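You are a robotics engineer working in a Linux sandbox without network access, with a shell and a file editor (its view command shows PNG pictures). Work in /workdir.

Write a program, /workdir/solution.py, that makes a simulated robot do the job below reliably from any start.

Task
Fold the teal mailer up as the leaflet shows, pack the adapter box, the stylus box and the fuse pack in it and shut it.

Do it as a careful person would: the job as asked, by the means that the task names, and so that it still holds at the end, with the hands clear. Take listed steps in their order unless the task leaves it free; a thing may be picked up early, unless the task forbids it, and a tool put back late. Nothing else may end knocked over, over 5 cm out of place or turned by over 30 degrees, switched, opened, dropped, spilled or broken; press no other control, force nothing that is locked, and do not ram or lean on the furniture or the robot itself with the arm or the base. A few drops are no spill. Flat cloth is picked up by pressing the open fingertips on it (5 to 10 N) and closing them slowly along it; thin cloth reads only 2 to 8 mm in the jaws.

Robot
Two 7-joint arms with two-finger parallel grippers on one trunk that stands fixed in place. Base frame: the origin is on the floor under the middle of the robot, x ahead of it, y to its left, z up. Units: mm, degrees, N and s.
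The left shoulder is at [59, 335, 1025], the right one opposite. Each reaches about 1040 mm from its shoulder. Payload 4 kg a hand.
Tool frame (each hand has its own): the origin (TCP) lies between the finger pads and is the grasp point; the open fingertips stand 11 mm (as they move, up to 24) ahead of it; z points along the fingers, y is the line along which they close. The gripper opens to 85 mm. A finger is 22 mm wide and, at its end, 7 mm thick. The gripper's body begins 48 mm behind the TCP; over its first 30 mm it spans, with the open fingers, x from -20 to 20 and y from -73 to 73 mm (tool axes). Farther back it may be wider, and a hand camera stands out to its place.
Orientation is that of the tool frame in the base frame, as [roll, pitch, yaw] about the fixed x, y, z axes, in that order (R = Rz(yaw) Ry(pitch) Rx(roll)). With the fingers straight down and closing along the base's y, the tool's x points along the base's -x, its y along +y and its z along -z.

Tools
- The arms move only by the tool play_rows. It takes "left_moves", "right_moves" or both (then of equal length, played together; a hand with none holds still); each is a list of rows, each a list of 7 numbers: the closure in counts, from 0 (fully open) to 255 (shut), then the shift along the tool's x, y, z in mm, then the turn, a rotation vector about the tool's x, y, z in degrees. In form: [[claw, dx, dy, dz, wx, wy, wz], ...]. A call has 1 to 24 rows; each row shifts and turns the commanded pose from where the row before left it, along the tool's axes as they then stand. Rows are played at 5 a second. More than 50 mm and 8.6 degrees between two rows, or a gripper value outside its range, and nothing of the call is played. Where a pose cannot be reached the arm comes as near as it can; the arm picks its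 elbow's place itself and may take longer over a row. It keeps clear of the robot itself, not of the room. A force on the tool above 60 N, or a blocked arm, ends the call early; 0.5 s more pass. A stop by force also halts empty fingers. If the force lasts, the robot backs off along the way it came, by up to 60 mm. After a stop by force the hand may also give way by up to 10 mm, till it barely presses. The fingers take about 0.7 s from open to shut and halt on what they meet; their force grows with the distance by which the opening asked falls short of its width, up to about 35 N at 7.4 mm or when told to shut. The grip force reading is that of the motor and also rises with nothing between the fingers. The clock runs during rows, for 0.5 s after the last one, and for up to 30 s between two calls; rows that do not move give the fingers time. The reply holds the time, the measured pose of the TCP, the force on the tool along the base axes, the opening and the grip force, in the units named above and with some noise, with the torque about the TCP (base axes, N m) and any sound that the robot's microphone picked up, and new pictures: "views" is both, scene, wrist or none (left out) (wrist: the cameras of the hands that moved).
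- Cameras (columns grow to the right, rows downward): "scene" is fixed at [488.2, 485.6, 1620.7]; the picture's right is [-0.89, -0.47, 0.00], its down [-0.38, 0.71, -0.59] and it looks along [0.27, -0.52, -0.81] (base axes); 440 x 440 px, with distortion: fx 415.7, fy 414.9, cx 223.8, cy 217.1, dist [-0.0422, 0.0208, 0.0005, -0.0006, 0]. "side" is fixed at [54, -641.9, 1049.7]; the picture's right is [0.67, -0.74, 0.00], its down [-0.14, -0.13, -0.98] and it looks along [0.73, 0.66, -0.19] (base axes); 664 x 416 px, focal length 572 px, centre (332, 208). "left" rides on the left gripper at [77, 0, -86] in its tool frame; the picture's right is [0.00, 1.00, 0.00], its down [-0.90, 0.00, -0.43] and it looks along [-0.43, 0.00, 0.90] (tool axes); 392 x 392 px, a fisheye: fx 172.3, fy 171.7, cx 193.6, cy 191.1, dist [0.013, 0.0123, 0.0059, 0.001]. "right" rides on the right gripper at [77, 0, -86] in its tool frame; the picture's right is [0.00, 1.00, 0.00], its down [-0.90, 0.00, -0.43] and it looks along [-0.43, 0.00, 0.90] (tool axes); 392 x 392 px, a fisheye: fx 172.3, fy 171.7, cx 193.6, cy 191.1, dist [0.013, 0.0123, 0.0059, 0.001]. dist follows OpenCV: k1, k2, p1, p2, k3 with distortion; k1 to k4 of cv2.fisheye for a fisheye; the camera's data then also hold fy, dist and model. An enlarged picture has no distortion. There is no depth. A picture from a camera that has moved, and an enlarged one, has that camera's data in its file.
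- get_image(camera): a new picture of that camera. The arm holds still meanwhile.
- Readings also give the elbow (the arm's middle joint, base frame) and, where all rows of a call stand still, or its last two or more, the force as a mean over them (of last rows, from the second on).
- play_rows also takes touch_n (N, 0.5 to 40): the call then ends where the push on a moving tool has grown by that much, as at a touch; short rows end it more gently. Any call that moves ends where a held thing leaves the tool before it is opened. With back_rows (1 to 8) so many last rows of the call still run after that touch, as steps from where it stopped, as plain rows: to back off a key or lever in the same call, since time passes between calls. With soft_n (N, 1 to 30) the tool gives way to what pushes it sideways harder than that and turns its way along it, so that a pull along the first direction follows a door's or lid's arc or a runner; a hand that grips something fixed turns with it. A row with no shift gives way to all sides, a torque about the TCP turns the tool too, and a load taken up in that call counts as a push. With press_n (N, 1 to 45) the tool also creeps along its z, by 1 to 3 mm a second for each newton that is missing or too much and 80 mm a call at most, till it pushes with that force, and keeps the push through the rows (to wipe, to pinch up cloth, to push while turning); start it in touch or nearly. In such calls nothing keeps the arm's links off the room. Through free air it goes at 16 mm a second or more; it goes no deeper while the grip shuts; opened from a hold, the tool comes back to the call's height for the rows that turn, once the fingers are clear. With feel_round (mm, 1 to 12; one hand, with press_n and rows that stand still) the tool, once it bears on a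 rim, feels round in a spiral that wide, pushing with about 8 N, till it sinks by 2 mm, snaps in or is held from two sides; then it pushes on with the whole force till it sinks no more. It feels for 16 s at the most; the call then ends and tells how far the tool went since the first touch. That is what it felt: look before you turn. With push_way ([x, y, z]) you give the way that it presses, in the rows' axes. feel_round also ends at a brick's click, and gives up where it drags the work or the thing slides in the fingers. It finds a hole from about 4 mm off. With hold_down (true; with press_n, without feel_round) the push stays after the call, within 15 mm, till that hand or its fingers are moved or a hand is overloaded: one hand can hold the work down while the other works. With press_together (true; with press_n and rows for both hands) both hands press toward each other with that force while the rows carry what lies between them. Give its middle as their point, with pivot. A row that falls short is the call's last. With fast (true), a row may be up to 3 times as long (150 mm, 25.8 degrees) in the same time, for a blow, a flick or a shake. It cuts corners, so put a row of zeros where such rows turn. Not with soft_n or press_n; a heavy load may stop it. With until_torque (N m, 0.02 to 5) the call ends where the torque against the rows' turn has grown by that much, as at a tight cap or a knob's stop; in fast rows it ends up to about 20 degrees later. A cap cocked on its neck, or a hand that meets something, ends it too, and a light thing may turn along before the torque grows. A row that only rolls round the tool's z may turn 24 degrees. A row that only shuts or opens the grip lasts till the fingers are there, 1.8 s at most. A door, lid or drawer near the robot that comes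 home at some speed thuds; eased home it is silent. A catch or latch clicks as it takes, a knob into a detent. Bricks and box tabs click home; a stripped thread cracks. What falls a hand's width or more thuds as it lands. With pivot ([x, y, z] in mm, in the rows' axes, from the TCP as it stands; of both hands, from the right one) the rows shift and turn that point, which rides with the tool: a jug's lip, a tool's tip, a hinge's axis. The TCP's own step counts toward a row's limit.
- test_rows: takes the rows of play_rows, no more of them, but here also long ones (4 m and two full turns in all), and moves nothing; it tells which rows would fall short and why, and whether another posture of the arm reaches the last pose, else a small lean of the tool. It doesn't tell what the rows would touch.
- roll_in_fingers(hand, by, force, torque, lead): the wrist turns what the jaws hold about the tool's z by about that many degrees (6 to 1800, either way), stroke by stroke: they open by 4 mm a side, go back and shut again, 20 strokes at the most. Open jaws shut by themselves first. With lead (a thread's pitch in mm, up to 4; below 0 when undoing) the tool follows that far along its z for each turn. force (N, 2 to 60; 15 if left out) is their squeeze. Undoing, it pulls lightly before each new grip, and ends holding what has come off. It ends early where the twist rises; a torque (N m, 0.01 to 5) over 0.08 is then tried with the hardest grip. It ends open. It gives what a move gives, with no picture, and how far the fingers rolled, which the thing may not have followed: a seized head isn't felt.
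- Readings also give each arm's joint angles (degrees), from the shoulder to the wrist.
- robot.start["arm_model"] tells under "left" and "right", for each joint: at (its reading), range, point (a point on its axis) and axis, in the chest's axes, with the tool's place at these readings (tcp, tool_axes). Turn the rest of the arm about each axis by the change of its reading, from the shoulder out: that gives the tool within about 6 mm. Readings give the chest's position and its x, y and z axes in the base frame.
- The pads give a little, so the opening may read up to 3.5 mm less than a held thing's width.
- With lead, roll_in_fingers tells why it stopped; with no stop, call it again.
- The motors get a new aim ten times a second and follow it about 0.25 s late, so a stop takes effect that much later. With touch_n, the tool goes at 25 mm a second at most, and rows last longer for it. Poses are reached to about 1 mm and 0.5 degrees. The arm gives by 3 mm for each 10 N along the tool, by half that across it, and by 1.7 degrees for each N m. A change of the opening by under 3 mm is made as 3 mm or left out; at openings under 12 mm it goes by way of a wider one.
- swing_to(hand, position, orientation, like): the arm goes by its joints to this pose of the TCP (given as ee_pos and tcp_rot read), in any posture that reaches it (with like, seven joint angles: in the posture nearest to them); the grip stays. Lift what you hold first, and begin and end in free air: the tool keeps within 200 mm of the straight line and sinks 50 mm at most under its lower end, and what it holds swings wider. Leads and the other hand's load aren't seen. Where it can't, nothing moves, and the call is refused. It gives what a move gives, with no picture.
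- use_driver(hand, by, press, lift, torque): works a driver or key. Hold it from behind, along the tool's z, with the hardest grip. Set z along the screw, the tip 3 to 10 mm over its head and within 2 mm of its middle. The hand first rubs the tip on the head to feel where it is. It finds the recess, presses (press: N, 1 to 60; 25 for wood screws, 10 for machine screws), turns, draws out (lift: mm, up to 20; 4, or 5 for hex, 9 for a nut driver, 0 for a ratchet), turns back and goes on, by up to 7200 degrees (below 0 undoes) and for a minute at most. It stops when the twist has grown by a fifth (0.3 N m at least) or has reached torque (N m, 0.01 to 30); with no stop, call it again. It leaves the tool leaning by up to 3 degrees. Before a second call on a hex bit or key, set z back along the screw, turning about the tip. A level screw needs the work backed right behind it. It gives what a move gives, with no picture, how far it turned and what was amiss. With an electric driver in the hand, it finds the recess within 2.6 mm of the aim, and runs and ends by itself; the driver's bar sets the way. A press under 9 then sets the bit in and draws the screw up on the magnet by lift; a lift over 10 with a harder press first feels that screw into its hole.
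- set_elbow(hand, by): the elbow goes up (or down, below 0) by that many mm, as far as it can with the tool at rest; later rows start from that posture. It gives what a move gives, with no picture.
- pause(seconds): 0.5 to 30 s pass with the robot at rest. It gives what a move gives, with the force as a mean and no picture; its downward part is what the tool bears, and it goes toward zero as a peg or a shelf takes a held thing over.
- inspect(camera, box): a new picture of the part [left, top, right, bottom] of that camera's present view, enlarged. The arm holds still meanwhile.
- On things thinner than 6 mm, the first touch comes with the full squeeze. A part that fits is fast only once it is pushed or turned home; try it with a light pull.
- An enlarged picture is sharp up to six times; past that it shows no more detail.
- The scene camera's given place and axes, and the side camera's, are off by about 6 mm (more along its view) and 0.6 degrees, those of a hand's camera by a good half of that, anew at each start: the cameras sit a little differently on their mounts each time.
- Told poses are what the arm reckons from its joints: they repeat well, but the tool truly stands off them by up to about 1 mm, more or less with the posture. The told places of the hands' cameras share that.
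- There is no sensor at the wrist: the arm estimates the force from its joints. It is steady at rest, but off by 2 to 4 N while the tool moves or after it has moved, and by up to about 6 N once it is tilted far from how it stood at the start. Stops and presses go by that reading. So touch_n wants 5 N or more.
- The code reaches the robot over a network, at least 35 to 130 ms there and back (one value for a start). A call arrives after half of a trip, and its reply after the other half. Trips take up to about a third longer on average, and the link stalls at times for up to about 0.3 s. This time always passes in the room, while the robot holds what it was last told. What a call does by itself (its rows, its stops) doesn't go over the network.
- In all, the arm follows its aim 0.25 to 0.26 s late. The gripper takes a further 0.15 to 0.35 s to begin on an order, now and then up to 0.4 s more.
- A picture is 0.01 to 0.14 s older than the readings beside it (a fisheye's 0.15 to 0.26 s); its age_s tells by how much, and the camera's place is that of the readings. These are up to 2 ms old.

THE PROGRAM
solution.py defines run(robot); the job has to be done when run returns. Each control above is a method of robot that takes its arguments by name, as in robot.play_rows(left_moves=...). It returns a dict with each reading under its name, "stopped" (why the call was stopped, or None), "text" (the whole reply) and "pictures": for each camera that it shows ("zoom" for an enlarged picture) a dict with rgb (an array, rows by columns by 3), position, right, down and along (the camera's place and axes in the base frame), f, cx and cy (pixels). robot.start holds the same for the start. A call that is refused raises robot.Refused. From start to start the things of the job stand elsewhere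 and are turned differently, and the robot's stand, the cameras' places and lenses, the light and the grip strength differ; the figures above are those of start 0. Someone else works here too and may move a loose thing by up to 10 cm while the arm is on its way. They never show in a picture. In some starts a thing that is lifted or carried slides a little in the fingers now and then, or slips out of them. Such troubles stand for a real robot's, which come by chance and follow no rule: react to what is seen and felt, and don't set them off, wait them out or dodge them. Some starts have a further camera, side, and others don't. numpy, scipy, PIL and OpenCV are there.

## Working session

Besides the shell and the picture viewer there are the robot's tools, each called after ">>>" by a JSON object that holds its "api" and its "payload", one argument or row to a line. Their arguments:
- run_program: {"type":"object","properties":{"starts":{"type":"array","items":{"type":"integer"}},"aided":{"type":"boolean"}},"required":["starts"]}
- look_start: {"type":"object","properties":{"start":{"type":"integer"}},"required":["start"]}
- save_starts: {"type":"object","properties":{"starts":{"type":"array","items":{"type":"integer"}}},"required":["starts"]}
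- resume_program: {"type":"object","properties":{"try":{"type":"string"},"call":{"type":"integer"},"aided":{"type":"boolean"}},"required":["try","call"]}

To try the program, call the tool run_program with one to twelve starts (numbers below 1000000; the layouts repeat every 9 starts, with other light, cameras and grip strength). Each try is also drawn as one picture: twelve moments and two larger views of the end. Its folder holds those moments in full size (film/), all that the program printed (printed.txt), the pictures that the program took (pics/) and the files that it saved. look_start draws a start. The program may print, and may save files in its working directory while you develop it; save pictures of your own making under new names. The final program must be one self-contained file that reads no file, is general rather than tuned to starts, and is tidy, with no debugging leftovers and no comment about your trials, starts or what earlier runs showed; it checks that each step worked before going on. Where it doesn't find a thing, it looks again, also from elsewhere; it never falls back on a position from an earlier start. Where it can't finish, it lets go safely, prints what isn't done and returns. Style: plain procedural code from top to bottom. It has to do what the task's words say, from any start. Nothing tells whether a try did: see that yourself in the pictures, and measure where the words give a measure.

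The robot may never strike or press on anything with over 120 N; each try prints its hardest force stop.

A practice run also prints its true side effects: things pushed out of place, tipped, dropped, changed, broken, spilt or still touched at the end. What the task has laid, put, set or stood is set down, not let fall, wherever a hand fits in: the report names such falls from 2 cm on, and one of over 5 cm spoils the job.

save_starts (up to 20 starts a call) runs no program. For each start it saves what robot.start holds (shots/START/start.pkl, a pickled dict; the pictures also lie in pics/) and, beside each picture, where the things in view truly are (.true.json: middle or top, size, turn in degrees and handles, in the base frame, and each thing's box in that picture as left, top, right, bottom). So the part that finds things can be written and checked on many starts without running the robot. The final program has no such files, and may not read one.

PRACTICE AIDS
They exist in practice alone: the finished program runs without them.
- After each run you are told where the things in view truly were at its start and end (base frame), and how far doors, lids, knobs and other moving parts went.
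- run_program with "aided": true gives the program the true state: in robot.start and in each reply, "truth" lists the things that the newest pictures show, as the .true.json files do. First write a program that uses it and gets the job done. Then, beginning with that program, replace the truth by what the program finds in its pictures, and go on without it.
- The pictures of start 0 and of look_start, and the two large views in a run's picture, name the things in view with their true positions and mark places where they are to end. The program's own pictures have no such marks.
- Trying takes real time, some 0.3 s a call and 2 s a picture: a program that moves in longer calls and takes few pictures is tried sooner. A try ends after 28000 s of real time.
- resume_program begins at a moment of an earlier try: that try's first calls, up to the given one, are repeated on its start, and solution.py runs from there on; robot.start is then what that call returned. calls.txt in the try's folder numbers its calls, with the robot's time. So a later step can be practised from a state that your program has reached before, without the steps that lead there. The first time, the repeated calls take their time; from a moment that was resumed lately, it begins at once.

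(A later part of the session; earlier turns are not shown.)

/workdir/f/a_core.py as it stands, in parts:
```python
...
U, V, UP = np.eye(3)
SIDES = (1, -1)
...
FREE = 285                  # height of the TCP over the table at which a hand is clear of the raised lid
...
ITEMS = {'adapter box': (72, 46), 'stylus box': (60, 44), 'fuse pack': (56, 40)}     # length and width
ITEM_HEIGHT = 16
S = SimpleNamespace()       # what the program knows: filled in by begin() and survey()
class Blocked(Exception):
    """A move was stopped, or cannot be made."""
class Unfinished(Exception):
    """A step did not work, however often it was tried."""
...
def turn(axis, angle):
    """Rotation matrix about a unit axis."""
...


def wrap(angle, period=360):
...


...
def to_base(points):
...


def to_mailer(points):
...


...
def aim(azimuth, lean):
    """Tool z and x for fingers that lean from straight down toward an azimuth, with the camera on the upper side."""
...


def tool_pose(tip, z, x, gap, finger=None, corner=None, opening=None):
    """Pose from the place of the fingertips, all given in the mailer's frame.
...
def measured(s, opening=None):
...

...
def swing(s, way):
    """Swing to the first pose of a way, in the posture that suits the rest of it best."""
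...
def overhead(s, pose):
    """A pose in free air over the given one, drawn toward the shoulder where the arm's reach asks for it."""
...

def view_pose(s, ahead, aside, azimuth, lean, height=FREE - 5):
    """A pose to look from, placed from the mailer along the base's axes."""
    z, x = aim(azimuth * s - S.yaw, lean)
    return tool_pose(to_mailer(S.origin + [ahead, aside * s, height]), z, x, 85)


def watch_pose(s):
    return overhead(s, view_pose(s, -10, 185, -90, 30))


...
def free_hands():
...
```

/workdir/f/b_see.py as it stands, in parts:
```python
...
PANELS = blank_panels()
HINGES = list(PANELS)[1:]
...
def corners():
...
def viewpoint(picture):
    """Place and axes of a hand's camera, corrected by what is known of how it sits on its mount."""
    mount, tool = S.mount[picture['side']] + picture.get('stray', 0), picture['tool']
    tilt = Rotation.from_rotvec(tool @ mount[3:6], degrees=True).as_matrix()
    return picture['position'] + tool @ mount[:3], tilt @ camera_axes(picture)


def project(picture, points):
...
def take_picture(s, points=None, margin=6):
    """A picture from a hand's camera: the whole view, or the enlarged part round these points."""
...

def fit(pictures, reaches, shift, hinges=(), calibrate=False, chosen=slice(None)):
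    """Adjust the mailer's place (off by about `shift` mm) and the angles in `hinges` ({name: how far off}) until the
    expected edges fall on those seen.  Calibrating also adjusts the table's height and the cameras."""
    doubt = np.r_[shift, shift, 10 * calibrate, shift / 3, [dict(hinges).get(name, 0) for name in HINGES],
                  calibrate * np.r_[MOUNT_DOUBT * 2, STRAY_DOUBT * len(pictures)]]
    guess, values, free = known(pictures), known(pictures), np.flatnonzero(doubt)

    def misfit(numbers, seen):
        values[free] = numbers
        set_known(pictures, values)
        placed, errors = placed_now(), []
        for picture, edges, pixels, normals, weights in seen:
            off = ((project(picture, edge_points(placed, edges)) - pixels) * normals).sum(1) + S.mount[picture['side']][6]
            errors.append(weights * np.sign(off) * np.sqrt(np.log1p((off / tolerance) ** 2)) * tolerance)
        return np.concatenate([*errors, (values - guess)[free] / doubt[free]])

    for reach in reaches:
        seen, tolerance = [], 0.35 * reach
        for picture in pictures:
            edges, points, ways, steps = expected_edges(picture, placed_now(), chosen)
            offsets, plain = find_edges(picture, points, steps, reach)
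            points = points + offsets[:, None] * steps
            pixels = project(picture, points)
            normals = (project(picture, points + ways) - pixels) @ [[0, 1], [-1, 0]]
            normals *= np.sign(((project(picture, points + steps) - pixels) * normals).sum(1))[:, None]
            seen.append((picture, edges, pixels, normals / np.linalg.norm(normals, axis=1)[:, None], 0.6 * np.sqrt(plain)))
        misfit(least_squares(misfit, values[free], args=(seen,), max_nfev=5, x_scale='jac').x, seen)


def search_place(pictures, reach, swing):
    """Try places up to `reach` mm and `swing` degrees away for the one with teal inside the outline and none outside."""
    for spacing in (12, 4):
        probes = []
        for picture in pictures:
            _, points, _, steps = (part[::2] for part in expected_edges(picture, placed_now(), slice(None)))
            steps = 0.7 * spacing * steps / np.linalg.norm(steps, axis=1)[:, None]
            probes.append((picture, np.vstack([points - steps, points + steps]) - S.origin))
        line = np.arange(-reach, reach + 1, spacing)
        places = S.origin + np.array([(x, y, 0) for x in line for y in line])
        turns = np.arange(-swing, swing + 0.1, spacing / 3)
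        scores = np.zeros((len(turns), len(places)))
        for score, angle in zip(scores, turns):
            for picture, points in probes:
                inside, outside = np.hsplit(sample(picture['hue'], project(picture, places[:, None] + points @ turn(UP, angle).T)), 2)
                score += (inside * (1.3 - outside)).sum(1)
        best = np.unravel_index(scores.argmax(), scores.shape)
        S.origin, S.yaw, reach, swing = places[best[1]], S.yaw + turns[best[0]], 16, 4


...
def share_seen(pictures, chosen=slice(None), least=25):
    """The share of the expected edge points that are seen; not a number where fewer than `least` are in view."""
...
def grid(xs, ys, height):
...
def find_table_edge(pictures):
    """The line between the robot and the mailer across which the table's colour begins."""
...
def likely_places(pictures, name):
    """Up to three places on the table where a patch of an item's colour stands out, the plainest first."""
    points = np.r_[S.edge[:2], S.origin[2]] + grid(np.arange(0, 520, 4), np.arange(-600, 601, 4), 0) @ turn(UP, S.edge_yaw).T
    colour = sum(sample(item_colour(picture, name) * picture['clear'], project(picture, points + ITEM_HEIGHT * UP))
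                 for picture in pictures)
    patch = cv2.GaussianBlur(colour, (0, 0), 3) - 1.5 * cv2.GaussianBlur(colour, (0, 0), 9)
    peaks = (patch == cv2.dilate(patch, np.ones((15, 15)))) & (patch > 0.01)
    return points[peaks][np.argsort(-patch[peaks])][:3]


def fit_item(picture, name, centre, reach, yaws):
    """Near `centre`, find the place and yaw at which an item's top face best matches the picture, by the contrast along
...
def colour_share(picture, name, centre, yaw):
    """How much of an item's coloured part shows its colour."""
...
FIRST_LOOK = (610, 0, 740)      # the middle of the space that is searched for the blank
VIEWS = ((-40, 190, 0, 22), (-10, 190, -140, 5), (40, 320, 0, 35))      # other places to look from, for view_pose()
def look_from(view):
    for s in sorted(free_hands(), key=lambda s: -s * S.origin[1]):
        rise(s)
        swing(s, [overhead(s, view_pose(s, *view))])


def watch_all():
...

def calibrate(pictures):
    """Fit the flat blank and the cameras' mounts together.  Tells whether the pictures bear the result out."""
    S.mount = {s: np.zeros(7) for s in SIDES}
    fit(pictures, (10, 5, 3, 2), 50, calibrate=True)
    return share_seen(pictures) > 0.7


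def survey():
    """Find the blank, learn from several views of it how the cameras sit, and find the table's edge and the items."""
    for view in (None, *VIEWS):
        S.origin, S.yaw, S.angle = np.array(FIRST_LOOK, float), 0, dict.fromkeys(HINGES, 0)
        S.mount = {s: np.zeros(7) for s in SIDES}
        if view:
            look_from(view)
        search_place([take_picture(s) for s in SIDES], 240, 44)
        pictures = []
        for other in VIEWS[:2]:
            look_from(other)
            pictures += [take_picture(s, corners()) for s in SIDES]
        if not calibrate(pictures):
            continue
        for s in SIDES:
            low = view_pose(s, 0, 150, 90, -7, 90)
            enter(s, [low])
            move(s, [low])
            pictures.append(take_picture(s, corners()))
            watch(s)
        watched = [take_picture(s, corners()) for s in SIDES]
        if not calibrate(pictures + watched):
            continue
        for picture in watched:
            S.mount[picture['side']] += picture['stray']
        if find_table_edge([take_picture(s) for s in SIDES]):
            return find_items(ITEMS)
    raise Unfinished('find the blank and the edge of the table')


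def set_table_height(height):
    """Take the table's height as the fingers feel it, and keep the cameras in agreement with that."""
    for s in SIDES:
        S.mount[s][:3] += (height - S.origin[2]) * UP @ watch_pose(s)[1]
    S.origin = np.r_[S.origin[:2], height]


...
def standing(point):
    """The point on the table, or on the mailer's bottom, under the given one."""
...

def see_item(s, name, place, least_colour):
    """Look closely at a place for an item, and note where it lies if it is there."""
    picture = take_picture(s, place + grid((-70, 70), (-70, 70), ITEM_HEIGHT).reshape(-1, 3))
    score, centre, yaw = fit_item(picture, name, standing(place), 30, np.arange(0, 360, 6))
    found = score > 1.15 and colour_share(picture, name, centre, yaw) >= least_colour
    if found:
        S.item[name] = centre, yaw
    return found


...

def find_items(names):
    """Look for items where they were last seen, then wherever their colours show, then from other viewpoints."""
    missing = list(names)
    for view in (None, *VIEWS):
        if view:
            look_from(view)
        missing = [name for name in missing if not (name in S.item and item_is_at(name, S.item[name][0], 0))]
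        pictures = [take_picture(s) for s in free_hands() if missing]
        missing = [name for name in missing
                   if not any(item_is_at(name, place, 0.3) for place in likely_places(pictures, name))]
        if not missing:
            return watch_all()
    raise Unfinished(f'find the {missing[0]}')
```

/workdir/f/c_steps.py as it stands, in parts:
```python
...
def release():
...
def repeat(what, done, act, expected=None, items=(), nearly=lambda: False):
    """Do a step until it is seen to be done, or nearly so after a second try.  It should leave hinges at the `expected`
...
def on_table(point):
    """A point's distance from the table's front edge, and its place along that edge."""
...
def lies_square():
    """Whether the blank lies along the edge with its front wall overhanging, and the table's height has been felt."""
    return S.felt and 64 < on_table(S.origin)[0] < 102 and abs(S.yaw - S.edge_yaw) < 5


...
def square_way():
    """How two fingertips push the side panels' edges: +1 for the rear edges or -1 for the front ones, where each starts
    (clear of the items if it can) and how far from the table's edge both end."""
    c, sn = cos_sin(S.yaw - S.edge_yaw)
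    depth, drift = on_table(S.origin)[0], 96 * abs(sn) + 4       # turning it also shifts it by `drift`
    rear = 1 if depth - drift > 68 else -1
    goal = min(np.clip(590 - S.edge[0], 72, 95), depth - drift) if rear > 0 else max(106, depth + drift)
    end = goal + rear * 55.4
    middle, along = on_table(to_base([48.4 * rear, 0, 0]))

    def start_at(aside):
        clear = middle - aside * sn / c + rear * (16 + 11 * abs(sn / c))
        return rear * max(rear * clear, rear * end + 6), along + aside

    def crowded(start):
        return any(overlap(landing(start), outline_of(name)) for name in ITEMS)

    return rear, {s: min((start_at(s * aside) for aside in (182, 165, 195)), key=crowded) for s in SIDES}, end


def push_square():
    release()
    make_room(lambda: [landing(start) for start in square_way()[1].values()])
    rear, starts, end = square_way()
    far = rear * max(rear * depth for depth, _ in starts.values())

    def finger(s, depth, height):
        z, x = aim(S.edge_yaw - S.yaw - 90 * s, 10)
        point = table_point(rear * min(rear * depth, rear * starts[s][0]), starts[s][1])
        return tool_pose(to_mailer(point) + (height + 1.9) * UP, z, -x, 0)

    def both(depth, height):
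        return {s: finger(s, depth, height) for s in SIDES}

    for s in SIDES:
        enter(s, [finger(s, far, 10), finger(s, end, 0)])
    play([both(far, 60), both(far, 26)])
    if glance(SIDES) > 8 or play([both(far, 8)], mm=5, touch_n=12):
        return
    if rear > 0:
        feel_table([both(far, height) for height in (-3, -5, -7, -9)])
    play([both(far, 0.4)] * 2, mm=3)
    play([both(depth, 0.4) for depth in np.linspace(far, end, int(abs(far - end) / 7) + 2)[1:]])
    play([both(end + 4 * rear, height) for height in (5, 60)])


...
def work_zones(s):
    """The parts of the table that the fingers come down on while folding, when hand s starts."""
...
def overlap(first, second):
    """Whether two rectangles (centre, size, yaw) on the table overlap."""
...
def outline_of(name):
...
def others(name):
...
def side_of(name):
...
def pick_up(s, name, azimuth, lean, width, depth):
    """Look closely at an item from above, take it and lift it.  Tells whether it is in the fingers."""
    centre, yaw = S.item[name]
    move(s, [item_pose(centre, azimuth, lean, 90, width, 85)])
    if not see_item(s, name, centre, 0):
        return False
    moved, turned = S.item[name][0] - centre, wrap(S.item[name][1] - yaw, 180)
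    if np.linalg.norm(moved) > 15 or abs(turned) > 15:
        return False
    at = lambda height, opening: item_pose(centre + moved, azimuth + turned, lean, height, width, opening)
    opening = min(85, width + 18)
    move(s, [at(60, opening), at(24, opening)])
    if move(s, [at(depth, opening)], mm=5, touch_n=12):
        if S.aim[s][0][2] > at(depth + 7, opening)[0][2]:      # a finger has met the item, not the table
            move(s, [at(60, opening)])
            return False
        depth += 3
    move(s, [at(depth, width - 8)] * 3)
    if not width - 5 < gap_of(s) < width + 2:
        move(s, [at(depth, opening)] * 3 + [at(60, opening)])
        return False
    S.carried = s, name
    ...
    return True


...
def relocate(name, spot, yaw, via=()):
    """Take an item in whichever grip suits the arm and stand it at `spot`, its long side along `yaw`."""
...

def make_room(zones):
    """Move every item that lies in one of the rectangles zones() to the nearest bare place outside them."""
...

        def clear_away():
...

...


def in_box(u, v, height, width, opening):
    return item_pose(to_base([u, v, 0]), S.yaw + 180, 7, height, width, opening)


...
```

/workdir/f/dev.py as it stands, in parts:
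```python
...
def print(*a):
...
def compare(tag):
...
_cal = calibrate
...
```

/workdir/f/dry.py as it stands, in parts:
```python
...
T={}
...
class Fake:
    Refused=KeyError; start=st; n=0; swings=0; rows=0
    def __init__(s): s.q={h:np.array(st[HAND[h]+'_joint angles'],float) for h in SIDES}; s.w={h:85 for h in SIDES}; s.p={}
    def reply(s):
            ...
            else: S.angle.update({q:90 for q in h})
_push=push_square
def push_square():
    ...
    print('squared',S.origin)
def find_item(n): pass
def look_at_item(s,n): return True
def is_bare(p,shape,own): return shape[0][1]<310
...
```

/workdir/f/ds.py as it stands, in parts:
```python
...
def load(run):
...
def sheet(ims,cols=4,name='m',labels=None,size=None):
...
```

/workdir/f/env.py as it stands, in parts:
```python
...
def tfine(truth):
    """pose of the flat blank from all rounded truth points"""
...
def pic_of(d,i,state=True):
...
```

View /workdir/v/m.png

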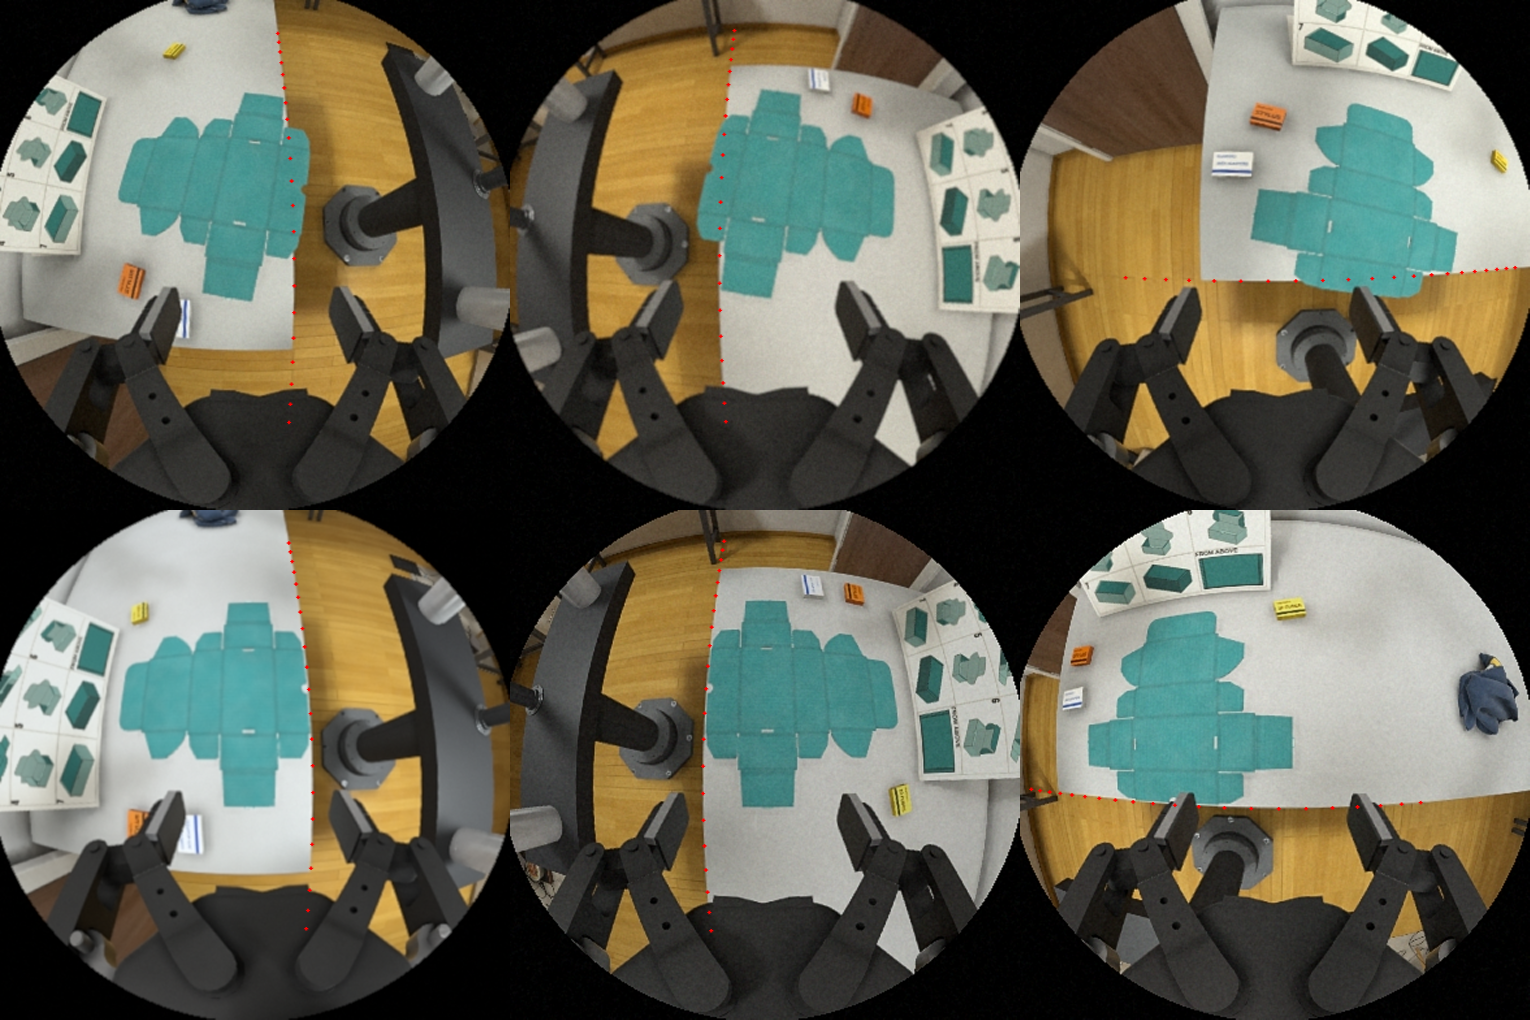

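```bash
cd /workdir; cat > /tmp/t10.py <<'EOF'
exec(open('/workdir/f/env.py').read())
import copy
res={}
_known=known
for k in (9,10,11,12,14,15,16,17):
    d=load(f'064_start{k}'); T=tfine(d['pics'][3]['truth'])
    pics0=[pic_of(d,i) for i in range(2,10)]
    items=[(pic_of(d,i),p) for i,p in enumerate(d['pics']) if p['stack'][0]=='see_item' and 'survey' not in p['stack']]
    line=f'{k}'
    for mode in ('none','shift','refit','refit_nolow'):
        pic_of(d,9); pics=[dict(p) for p in pics0]
        for p in pics: p['stray']=np.zeros(7)
        if mode=='refit_nolow': pics=pics[:4]+pics[6:]
        S.mount={s:np.zeros(7) for s in SIDES}
        if mode.startswith('refit'):
            src=open('/workdir/f/b_see.py').read(); i=src.index('def fit('); j=src.index('def search_place')
            keep=fit; exec(src[i:j].replace('10 * calibrate','0')); S.origin[2]=739.7; calibrate(pics); fit=keep
        else: calibrate(pics)
        M0=copy.deepcopy(S.mount)
        for p in pics[-2:]: S.mount[p['side']]+=p['stray']
        if mode=='shift': set_table_height(739.7)
        E=[]
        for pic,p in items:
            near=min(ITEMS,key=lambda n:np.linalg.norm(project(pic,np.array(p['truth'][n]['centre'],float))-196))
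            c=np.array(p['truth'][near]['centre'],float)
            sc,ce,ya=fit_item(pic,near,np.r_[c[:2],S.origin[2]],9,p['truth'][near]['yaw']+np.array([-3,0,3,177,180,183]))
            if sc>1.5: E.append([*(ce-c)[:2],pic['position'][2]<1000])
        E=np.array(E); res.setdefault(mode,[]).append(E)
        line+=f" | {mode} {(S.origin-T[0])} {S.yaw-T[1]:.2f}"
    print(line)
for m,E in res.items():
    E=np.vstack(E); n=np.hypot(E[:,0],E[:,1]); h=E[:,2]>0
    print(m,'far rms %.2f max %.1f'%(np.sqrt((n[~h]**2).mean()),n[~h].max()),'hover rms %.2f max %.1f'%(np.sqrt((n[h]**2).mean()),n[h].max()))
EOF
time python3 /tmp/t10.py
```

```text
9 | none [ 0.6 -0.3 -0.3] 0.49 | shift [ 0.6 -0.3 -0.3] 0.49 | refit [ 0.6 -0.3 -0.3] 0.49 | refit_nolow [-0.2 -0.4 -0.3] 0.36
10 | none [-0.2 -0.6 -2.3] -0.05 | shift [-0.2 -0.6 -0.3] -0.05 | refit [-0.3 -0.6 -0.3] -0.05 | refit_nolow [-0.3 -0.7 -0.3] 0.02
11 | none [-0.3  0.2  3.4] 0.01 | shift [-0.3  0.2 -0.3] 0.01 | refit [-0.   0.2 -0.3] 0.01 | refit_nolow [-0.4  0.1 -0.3] 0.07
12 | none [ 1.1 -0.5 -2.1] 0.28 | shift [ 1.1 -0.5 -0.3] 0.28 | refit [ 1.  -0.5 -0.3] 0.28 | refit_nolow [ 1.3 -0.5 -0.3] 0.17
14 | none [-0.6  0.9  2.8] -0.22 | shift [-0.6  0.9 -0.3] -0.22 | refit [-0.4  1.  -0.3] -0.22 | refit_nolow [-0.8  1.  -0.3] -0.17
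15 | none [ 0.6 -0.1 -0.6] 0.43 | shift [ 0.6 -0.1 -0.3] 0.43 | refit [ 0.6 -0.1 -0.3] 0.43 | refit_nolow [ 0.2 -0.1 -0.3] 0.30
16 | none [-0.1  0.7  0.4] 0.12 | shift [-0.1  0.7 -0.3] 0.12 | refit [-0.1  0.7 -0.3] 0.12 | refit_nolow [-0.4  0.9 -0.3] 0.04
17 | none [-0.2  0.3 -1.9] -0.37 | shift [-0.2  0.3 -0.3] -0.37 | refit [-0.3  0.3 -0.3] -0.36 | refit_nolow [-0.5  0.4 -0.3] -0.25
none far rms 2.22 max 5.1 hover rms 2.68 max 5.4
shift far rms 2.16 max 5.1 hover rms 3.00 max 5.6
refit far rms 2.10 max 5.1 hover rms 2.82 max 5.1
refit_nolow far rms 2.09 max 4.9 hover rms 3.06 max 5.6
real	2m29.761s
user	3m24.629s
sys	0m0.572s
```

```bash
cd /workdir; ls -l --time-style=full-iso runs/064_*/calls.txt runs/064_*/log.txt | awk '{print $7,$9}'; python3 - <<'EOF'
b=open('f/b_see.py').read()
def rep(old,new):
    global b
    assert b.count(old)==1,(b.count(old),old); b=b.replace(old,new)
i=b.index('def calibrate(pictures):'); j=b.index('def set_table_height')
b=b[:i]+'''def calibrate():
    """Fit the flat blank and the cameras' mounts to several views.  Tells whether the pictures bear the result out."""
    pictures = []
    for view in VIEWS[:2]:
        look_from(view)
        pictures += [take_picture(s, corners()) for s in SIDES]
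    watch_all()
    pictures += [take_picture(s, corners()) for s in SIDES]
    fit(pictures, (10, 5, 3, 2), 50, calibrate=True)
    for picture in pictures[-2:]:       # most later pictures are taken in this posture
        S.mount[picture['side']] += picture.pop('stray')
    return share_seen(pictures[-2:]) > 0.7


def survey():
    """Find the blank, learn how the cameras sit, and find the table's edge and the items."""
    for view in (None, *VIEWS):
        S.origin, S.yaw, S.angle = np.array(FIRST_LOOK, float), 0, dict.fromkeys(HINGES, 0)
        S.mount = {s: np.zeros(7) for s in SIDES}
        if view:
            look_from(view)
        search_place([take_picture(s) for s in SIDES], 240, 44)
        if calibrate() and find_table_edge([take_picture(s) for s in SIDES]):
            return find_items(ITEMS)
    raise Unfinished('find the blank and the edge of the table')


'''+b[j:]
i=b.index('def see_item('); j=b.index('def find_items(')
b=b[:i]+'''def see_item(s, name, place, sure):
    """Look closely at a place for an item, and note where it lies if it is there.  Glare can hide an item's colour, so
    its outline is enough from a contrast of `sure` on."""
    picture = take_picture(s, place + grid((-70, 70), (-70, 70), ITEM_HEIGHT).reshape(-1, 3))
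    contrast, centre, yaw = fit_item(picture, name, standing(place), 30, np.arange(0, 360, 6))
    found = contrast > (1.15 if colour_share(picture, name, centre, yaw) > 0.3 else sure)
    if found:
        S.item[name] = centre, yaw
    return found


def item_is_at(name, place, sure):
    nearest = sorted(free_hands(), key=lambda s: np.linalg.norm(measured(s)[0] - place))
    return any(see_item(s, name, place, sure) for s in nearest)


'''+b[j:]
rep("item_is_at(name, S.item[name][0], 0))","item_is_at(name, S.item[name][0], 1.35))")
rep("item_is_at(name, place, 0.3)","item_is_at(name, place, np.inf)")
rep("""    points = np.r_[S.edge[:2], S.origin[2]] + grid(np.arange(0, 520, 4), np.arange(-600, 601, 4), 0) @ turn(UP, S.edge_yaw).T
""","""    points = grid(S.edge[0] + np.arange(0, 520, 4), np.arange(-560, 561, 4), S.origin[2])
""")
open('f/b_see.py','w').write(b)
b=open('f/c_steps.py').read()
rep("see_item(s, name, centre, 0)","see_item(s, name, centre, 1.15)")
rep("(-3, -5, -7, -9)]","range(-1, -14, -2)]")
rep("64 < on_table(S.origin)[0] < 102","60 < on_table(S.origin)[0] < 102")
rep("depth - drift > 68","depth - drift > 64")
rep("np.clip(590 - S.edge[0], 72, 95)","np.clip(590 - S.edge[0], 68, 95)")
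open('f/c_steps.py','w').write(b)
b=open('f/a_core.py').read()
rep('''def view_pose(s, ahead, aside, azimuth, lean, height=FREE - 5):
    """A pose to look from, placed from the mailer along the base's axes."""
    z, x = aim(azimuth * s - S.yaw, lean)
    return tool_pose(to_mailer(S.origin + [ahead, aside * s, height]), z, x, 85)


def watch_pose(s):
    return overhead(s, view_pose(s, -10, 185, -90, 30))
''','''def view_pose(s, ahead, aside, azimuth, lean):
    """A pose in free air to look from, placed from the mailer along the base's axes."""
    z, x = aim(azimuth * s - S.yaw, lean)
    return overhead(s, tool_pose(to_mailer(S.origin + [ahead, aside * s, FREE - 5]), z, x, 85))


def watch_pose(s):
    return view_pose(s, -10, 185, -90, 30)
''')
open('f/a_core.py','w').write(b)
b=open('f/b_see.py').read()
rep("swing(s, [overhead(s, view_pose(s, *view))])","swing(s, [view_pose(s, *view)])")
open('f/b_see.py','w').write(b)
b=open('f/dev.py').read()
rep("""def calibrate(pictures):
    r = _cal(pictures); compare(f'calibrate {share_seen(pictures):.2f}'); return r""","""def calibrate():
    r = _cal(); compare(f'calibrate {r}'); return r""")
open('f/dev.py','w').write(b)

# dry run, adapted to the new interface
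b=open('f/dry.py').read()
i=b.index('def survey():'); j=b.index('_push=push_square')
b=b[:i]+'''def survey():
    m=T['teal mailer']; S.origin=np.array([*m['centre'][:2],740.]); S.yaw=wrap(m['yaw']+90,180); S.angle={n:0. for n in PANELS}
    for view in VIEWS: look_from(view)
    watch_all()
    S.item={n:(np.array(T[n]['centre'])-[0,0,8.],T[n]['yaw']) for n in ITEMS}; S.edge=np.array([530. if k==0 else 479.5,0,740]); S.edge_yaw=0
def set_table_height(z): pass
def see_mailer(sides,h): S.angle.update(h); S.heard.append('click'); return True
'''+b[j:]
rep("def find_item(n): pass\ndef look_at_item(s,n): return True","def see_item(*a): return True")
open('f/dry.py','w').write(b)
EOF
for k in 0 1 2 3 4 5 6 7 8; do python3 f/dry.py $k 2>&1 | tail -12 | cut -c1-150 | awk '{printf "%s; ",$0} END {print ""}' & [ $((k%2)) = 1 ] && wait; done; wait
```

```text
00:00:00.000000000 runs/064_start10/calls.txt
09:22:13.475760285 runs/064_start10/log.txt
00:00:00.000000000 runs/064_start11/calls.txt
09:22:18.615760285 runs/064_start11/log.txt
00:00:00.000000000 runs/064_start12/calls.txt
09:21:02.935760285 runs/064_start12/log.txt
00:00:00.000000000 runs/064_start14/calls.txt
09:21:23.035760285 runs/064_start14/log.txt
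00:00:00.000000000 runs/064_start15/calls.txt
09:21:47.847760285 runs/064_start15/log.txt
00:00:00.000000000 runs/064_start16/calls.txt
09:22:55.159760285 runs/064_start16/log.txt
00:00:00.000000000 runs/064_start17/calls.txt
09:22:38.627760285 runs/064_start17/log.txt
00:00:00.000000000 runs/064_start9/calls.txt
09:21:16.863760285 runs/064_start9/log.txt
                                 ~~~^^^^^^^;   File "<string>", line 1678, in run;   File "<string>", line 985, in recover;   File "<string>", line 320, in watch;   File "<string>", line 298, in rise;   File "<string>", line 255, in move;   File "<string>", line 236, in play;   File "<string>", line 135, in call;   File "/workdir/f/dry.py", line 32, in play_rows;     p,R=s.p[h]; s.p[h]=(p+R@np.array(r[1:4]),R@Rotation.from_rotvec(np.radians(r[4:7])).as_matrix()); s.w[h]=85-r[0]/3;         ~~~^^^; KeyError: 1; 
squared [573.68233644  82.5        740.        ];   pick adapter box 93 7 46; relocate stylus box [863. 269. 740.] -> [569. 298. 740.];   pick stylus box 16 -25 60;   pick stylus box 90 7 44;   pick fuse pack -112 7 40; The mailer is folded, packed and shut.; layout 1 calls 334 swings 70 rows 1486 17; 
squared [574.5  -5.  740. ];   pick adapter box 85 7 46;   pick stylus box 99 7 44;   pick fuse pack -134 7 40; The mailer is folded, packed and shut.; layout 2 calls 321 swings 68 rows 1452 16; 
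squared [574.5 -29.  740. ];   pick adapter box 91 7 46; relocate stylus box [813. 240. 740.] -> [570. 186. 740.];   pick stylus box -5 -15 60;   pick stylus box 90 7 44; relocate fuse pack [ 864. -249.  740.] -> [ 570. -244.  740.];   pick fuse pack 12 -25 56;   pick fuse pack -90 7 40; The mailer is folded, packed and shut.; layout 3 calls 347 swings 72 rows 1511 17; 
    robot=Fake(); t=time.time(); run(robot); print('layout',k,'calls',robot.n,'swings',robot.swings,'rows',robot.rows,round(time.time()-t));                                  ~~~^^^^^^^;   File "<string>", line 1678, in run;   File "<string>", line 984, in recover;   File "<string>", line 335, in back_off;   File "<string>", line 255, in move;   File "<string>", line 236, in play;   File "<string>", line 135, in call;   File "/workdir/f/dry.py", line 32, in play_rows;     p,R=s.p[h]; s.p[h]=(p+R@np.array(r[1:4]),R@Rotation.from_rotvec(np.radians(r[4:7])).as_matrix()); s.w[h]=85-r[0]/3;         ~~~^^^; KeyError: 1; 
squared [574.5  57.  740. ];   pick adapter box 75 7 46; relocate stylus box [774. 272. 740.] -> [570. 272. 740.];   pick stylus box 176 7 60;   pick stylus box 90 7 44;   pick fuse pack -124 7 40; The mailer is folded, packed and shut.; layout 4 calls 334 swings 70 rows 1487 16; 
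    robot=Fake(); t=time.time(); run(robot); print('layout',k,'calls',robot.n,'swings',robot.swings,'rows',robot.rows,round(time.time()-t));                                  ~~~^^^^^^^;   File "<string>", line 1678, in run;   File "<string>", line 984, in recover;   File "<string>", line 335, in back_off;   File "<string>", line 255, in move;   File "<string>", line 236, in play;   File "<string>", line 135, in call;   File "/workdir/f/dry.py", line 32, in play_rows;     p,R=s.p[h]; s.p[h]=(p+R@np.array(r[1:4]),R@Rotation.from_rotvec(np.radians(r[4:7])).as_matrix()); s.w[h]=85-r[0]/3;         ~~~^^^; KeyError: -1; 
squared [574.5 -88.  740. ]; relocate adapter box [566. 211. 740.] -> [566. 256. 740.];   pick adapter box -101 7 46;   pick adapter box 90 7 46;   pick stylus box 102 7 44; relocate fuse pack [ 823. -344.  740.] -> [ 570. -303.  740.];   pick fuse pack -48 -15 56;   pick fuse pack -90 7 40; The mailer is folded, packed and shut.; layout 6 calls 347 swings 72 rows 1536 24; 
squared [574.5 -30.5 740. ]; relocate adapter box [748. 164. 740.] -> [793. 209. 740.];   pick adapter box 173 7 72; relocate adapter box [793. 209. 740.] -> [570. 184. 740.];   pick adapter box -180 7 72;   pick adapter box 90 7 46;   pick stylus box 116 7 44;   pick fuse pack -92 7 40; The mailer is folded, packed and shut.; layout 8 calls 345 swings 72 rows 1520 20; 
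```

```bash
cd /workdir; sed -i "s/s.w={h:85 for h in SIDES}; s.p={}/s.w={h:85 for h in SIDES}; s.p={h:(np.array(st[HAND[h]+'_ee_pos']),Rotation.from_euler('xyz',st[HAND[h]+'_tcp_rot'],degrees=True).as_matrix()) for h in SIDES}/; s/Refused=KeyError/Refused=ZeroDivisionError/" f/dry.py
for k in 0 5 7; do python3 f/dry.py $k 2>&1 | tail -12 | cut -c1-150 | awk '{printf "%s; ",$0} END {print ""}' & done; wait
cat > /tmp/t11.py <<'EOF'
exec(open('/workdir/f/env.py').read())
ims=[]
for k,name in ((15,'adapter box'),(17,'adapter box'),(9,'adapter box'),(14,'fuse pack')):
    d=load(f'064_start{k}'); i=[i for i,p in enumerate(d['pics']) if 'survey' not in p['stack']][0]
    pic_of(d,i); s=side_of(name); pic=pic_of(d,i+(s<0)); centre,yaw=S.item[name]
    im=cv2.resize(pic['rgb'],None,fx=2,fy=2,interpolation=cv2.INTER_CUBIC)
    for u in range(-120,181,15):
        for v in range(-120,121,15):
            spot=centre+[u,v,0]; ok=is_bare(pic,(spot,np.add(ITEMS[name],(24,56)),S.yaw+90),outline_of(name))
            cv2.circle(im,tuple(np.round((project(pic,spot)*2+.5)*16).astype(int)),28,(0,200,0) if ok else (255,0,0),-1,cv2.LINE_AA,4)
    ims.append(im[200:,:])
sheet(ims,2)
EOF
python3 /tmp/t11.py
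```

```text
squared [574.5 -41.  740. ];   pick adapter box 75 7 46;   pick stylus box 85 7 44;   pick fuse pack -63 7 40; The mailer is folded, packed and shut.; layout 7 calls 322 swings 68 rows 1443 35; 
squared [574.5 -44.5 740. ];   pick adapter box 84 7 46; relocate stylus box [803. 189. 740.] -> [570. 170. 740.];   pick stylus box -31 -15 60;   pick stylus box 90 7 44; relocate fuse pack [ 849. -390.  740.] -> [ 570. -260.  740.];   pick fuse pack 13 -15 56;   pick fuse pack -90 7 40; The mailer is folded, packed and shut.; layout 5 calls 349 swings 72 rows 1531 36; 
squared [595.98229136  42.5        740.        ];   pick adapter box 86 7 46; relocate stylus box [842. 252. 740.] -> [591. 258. 740.];   pick stylus box -17 -15 60;   pick stylus box 90 7 44; relocate fuse pack [ 822. -365.  740.] -> [ 591. -172.  740.];   pick fuse pack -25 -15 56;   pick fuse pack -90 7 40; The mailer is folded, packed and shut.; layout 0 calls 349 swings 72 rows 1526 37; 
```

View /workdir/v/m.png

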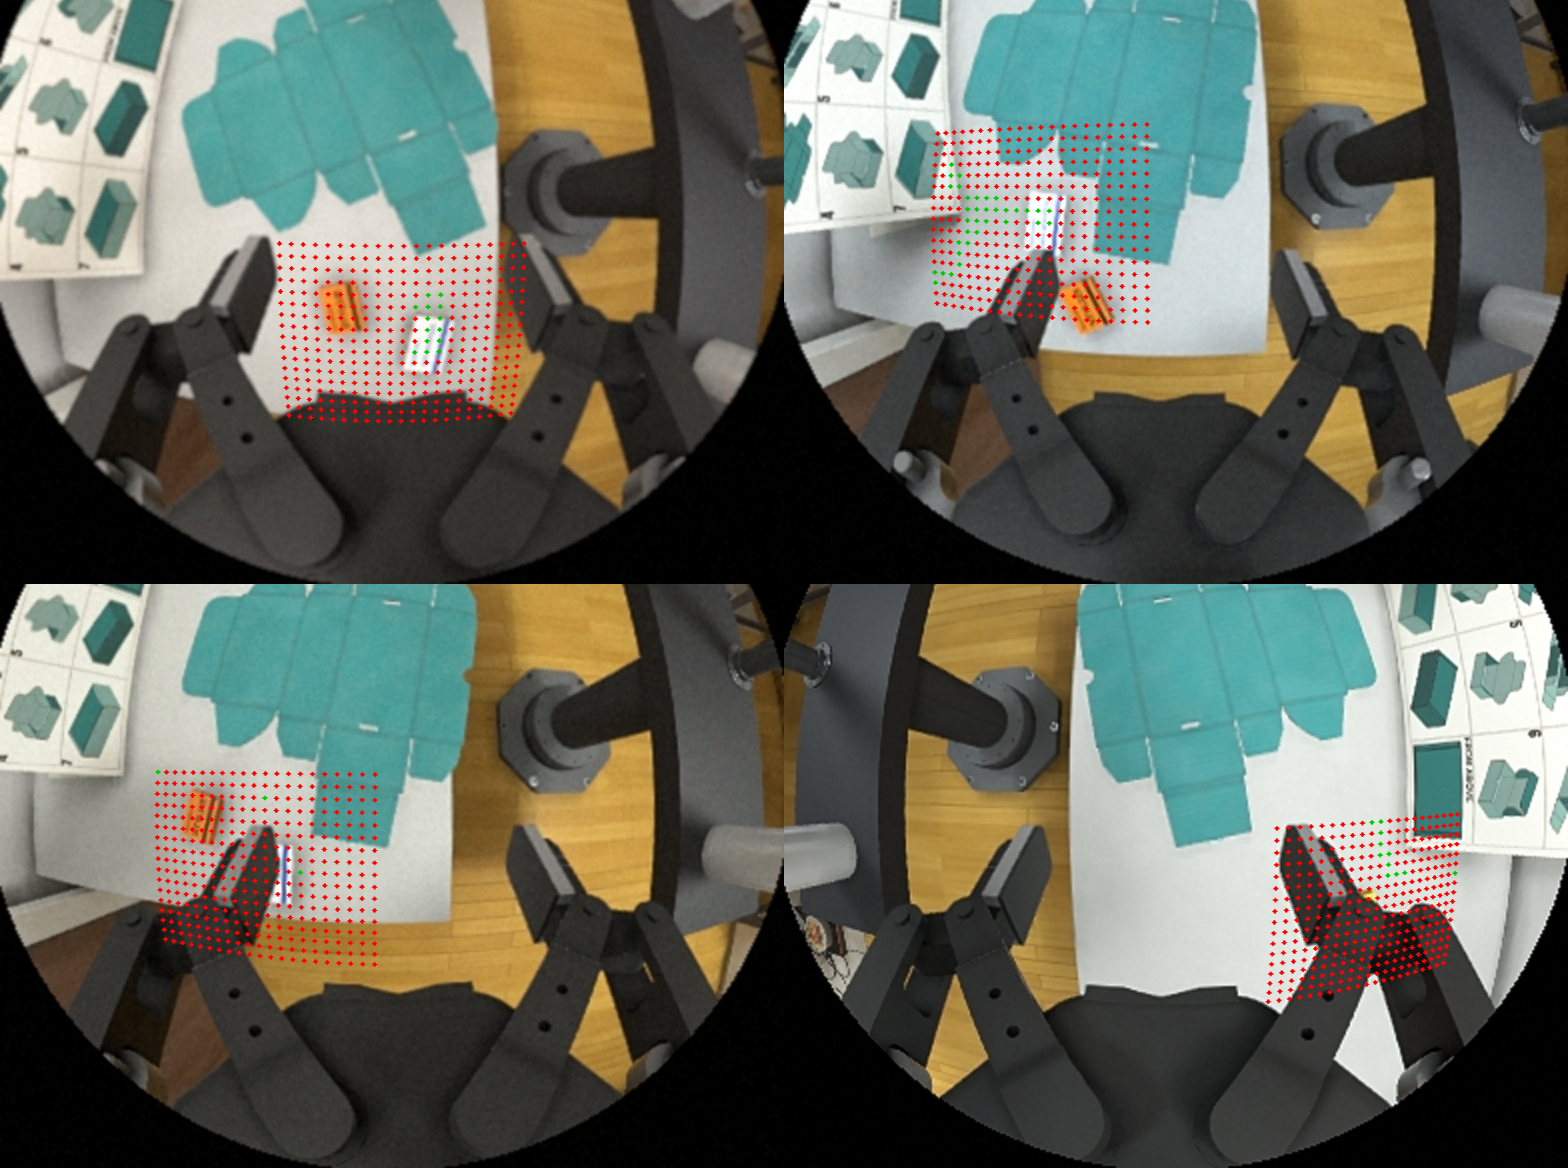

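```bash
cd /workdir; python3 - <<'EOF'
def rep(old,new):
    global b
    assert b.count(old)==1,(b.count(old),old); b=b.replace(old,new)
b=open('f/c_steps.py').read()
i=b.index('def make_room(zones):'); j=b.index('def in_box(')
b=b[:i]+'''def clear_away(name, zones):
    """Stand an item at the nearest bare place outside the given rectangles and clear of the blank."""
    release()
    look_from(VIEWS[0])
    picture = take_picture(side_of(name))
    watch_all()
    taken = zones + work_zones(1) + work_zones(-1) + others(name) + [(to_base([78, 0, 0]), (400, 290), S.yaw)]
    for step in sorted(grid(np.arange(-120, 181, 12), np.arange(-120, 121, 12), 0).reshape(-1, 3), key=np.linalg.norm):
        spot = S.item[name][0] + step
        around = spot, np.add(ITEMS[name], (16, 50)), S.yaw + 90
        if not any(overlap(around, shape) for shape in taken) and is_bare(picture, around, outline_of(name)):
            return relocate(name, spot, S.yaw + 90)
    raise Blocked(f'no bare place for the {name}')


def make_room(zones):
    """Move away every item that lies in one of the rectangles zones()."""
    for name in ITEMS:
        repeat(f'move the {name} out of the way', lambda: not any(overlap(outline_of(name), zone) for zone in zones()),
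               lambda: clear_away(name, zones()), items=[name])


'''+b[j:]
open('f/c_steps.py','w').write(b)
EOF
cat > /tmp/t11.py <<'EOF'
exec(open('/workdir/f/env.py').read())
ims=[]
for k,name in ((15,'adapter box'),(17,'adapter box')):
    d=load(f'064_start{k}'); i=[i for i,p in enumerate(d['pics']) if 'survey' not in p['stack']][5]
    s=side_of(name) if 0 else 1; pic=pic_of(d,i); centre,yaw=S.item[name]
    im=cv2.resize(pic['rgb'],None,fx=2,fy=2,interpolation=cv2.INTER_CUBIC)
    for u in range(-120,181,12):
        for v in range(-120,121,12):
            spot=centre+[u,v,0]; ok=is_bare(pic,(spot,np.add(ITEMS[name],(16,50)),S.yaw+90),outline_of(name))
            cv2.circle(im,tuple(np.round((project(pic,spot)*2+.5)*16).astype(int)),28,(0,200,0) if ok else (255,0,0),-1,cv2.LINE_AA,4)
    ims.append(im[100:550,100:600])
sheet(ims,2)
EOF
python3 /tmp/t11.py; for k in 6 8; do python3 f/dry.py $k 2>&1 | tail -12 | cut -c1-150 | awk '{printf "%s; ",$0} END {print ""}' & done; wait
```

```text
squared [574.5 -88.  740. ]; relocate adapter box [566. 211. 740.] -> [566. 247. 740.];   pick adapter box -101 7 46;   pick adapter box 90 7 46;   pick stylus box 102 7 44; relocate fuse pack [ 823. -344.  740.] -> [ 570. -303.  740.];   pick fuse pack -48 -15 56;   pick fuse pack -90 7 40; The mailer is folded, packed and shut.; layout 6 calls 351 swings 76 rows 1536 22; 
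squared [574.5 -30.5 740. ]; relocate adapter box [748. 164. 740.] -> [784. 200. 740.];   pick adapter box 173 7 72; relocate adapter box [784. 200. 740.] -> [570. 184. 740.];   pick adapter box -180 7 72;   pick adapter box 90 7 46;   pick stylus box 116 7 44;   pick fuse pack -92 7 40; The mailer is folded, packed and shut.; layout 8 calls 349 swings 76 rows 1520 24; 
```

View /workdir/v/m.png

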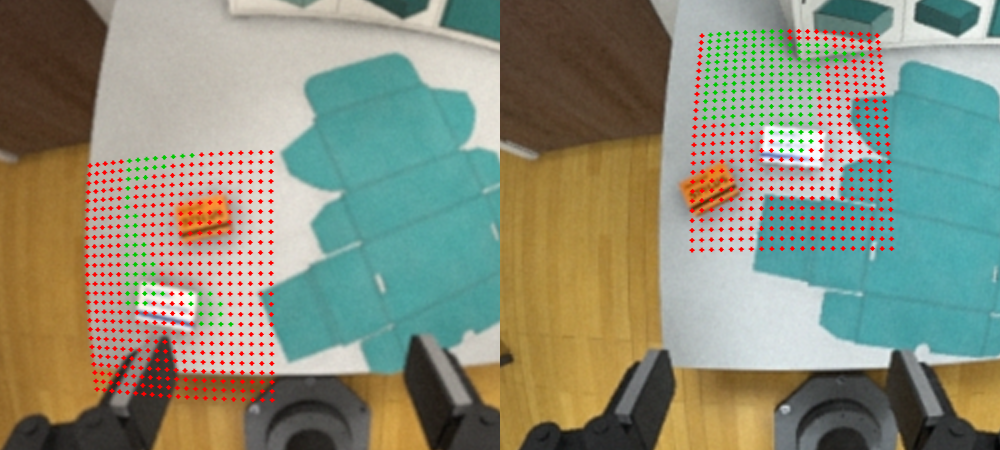

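```bash
cd /workdir; f/build.py
```

```text
80673 bytes 1786 lines
```

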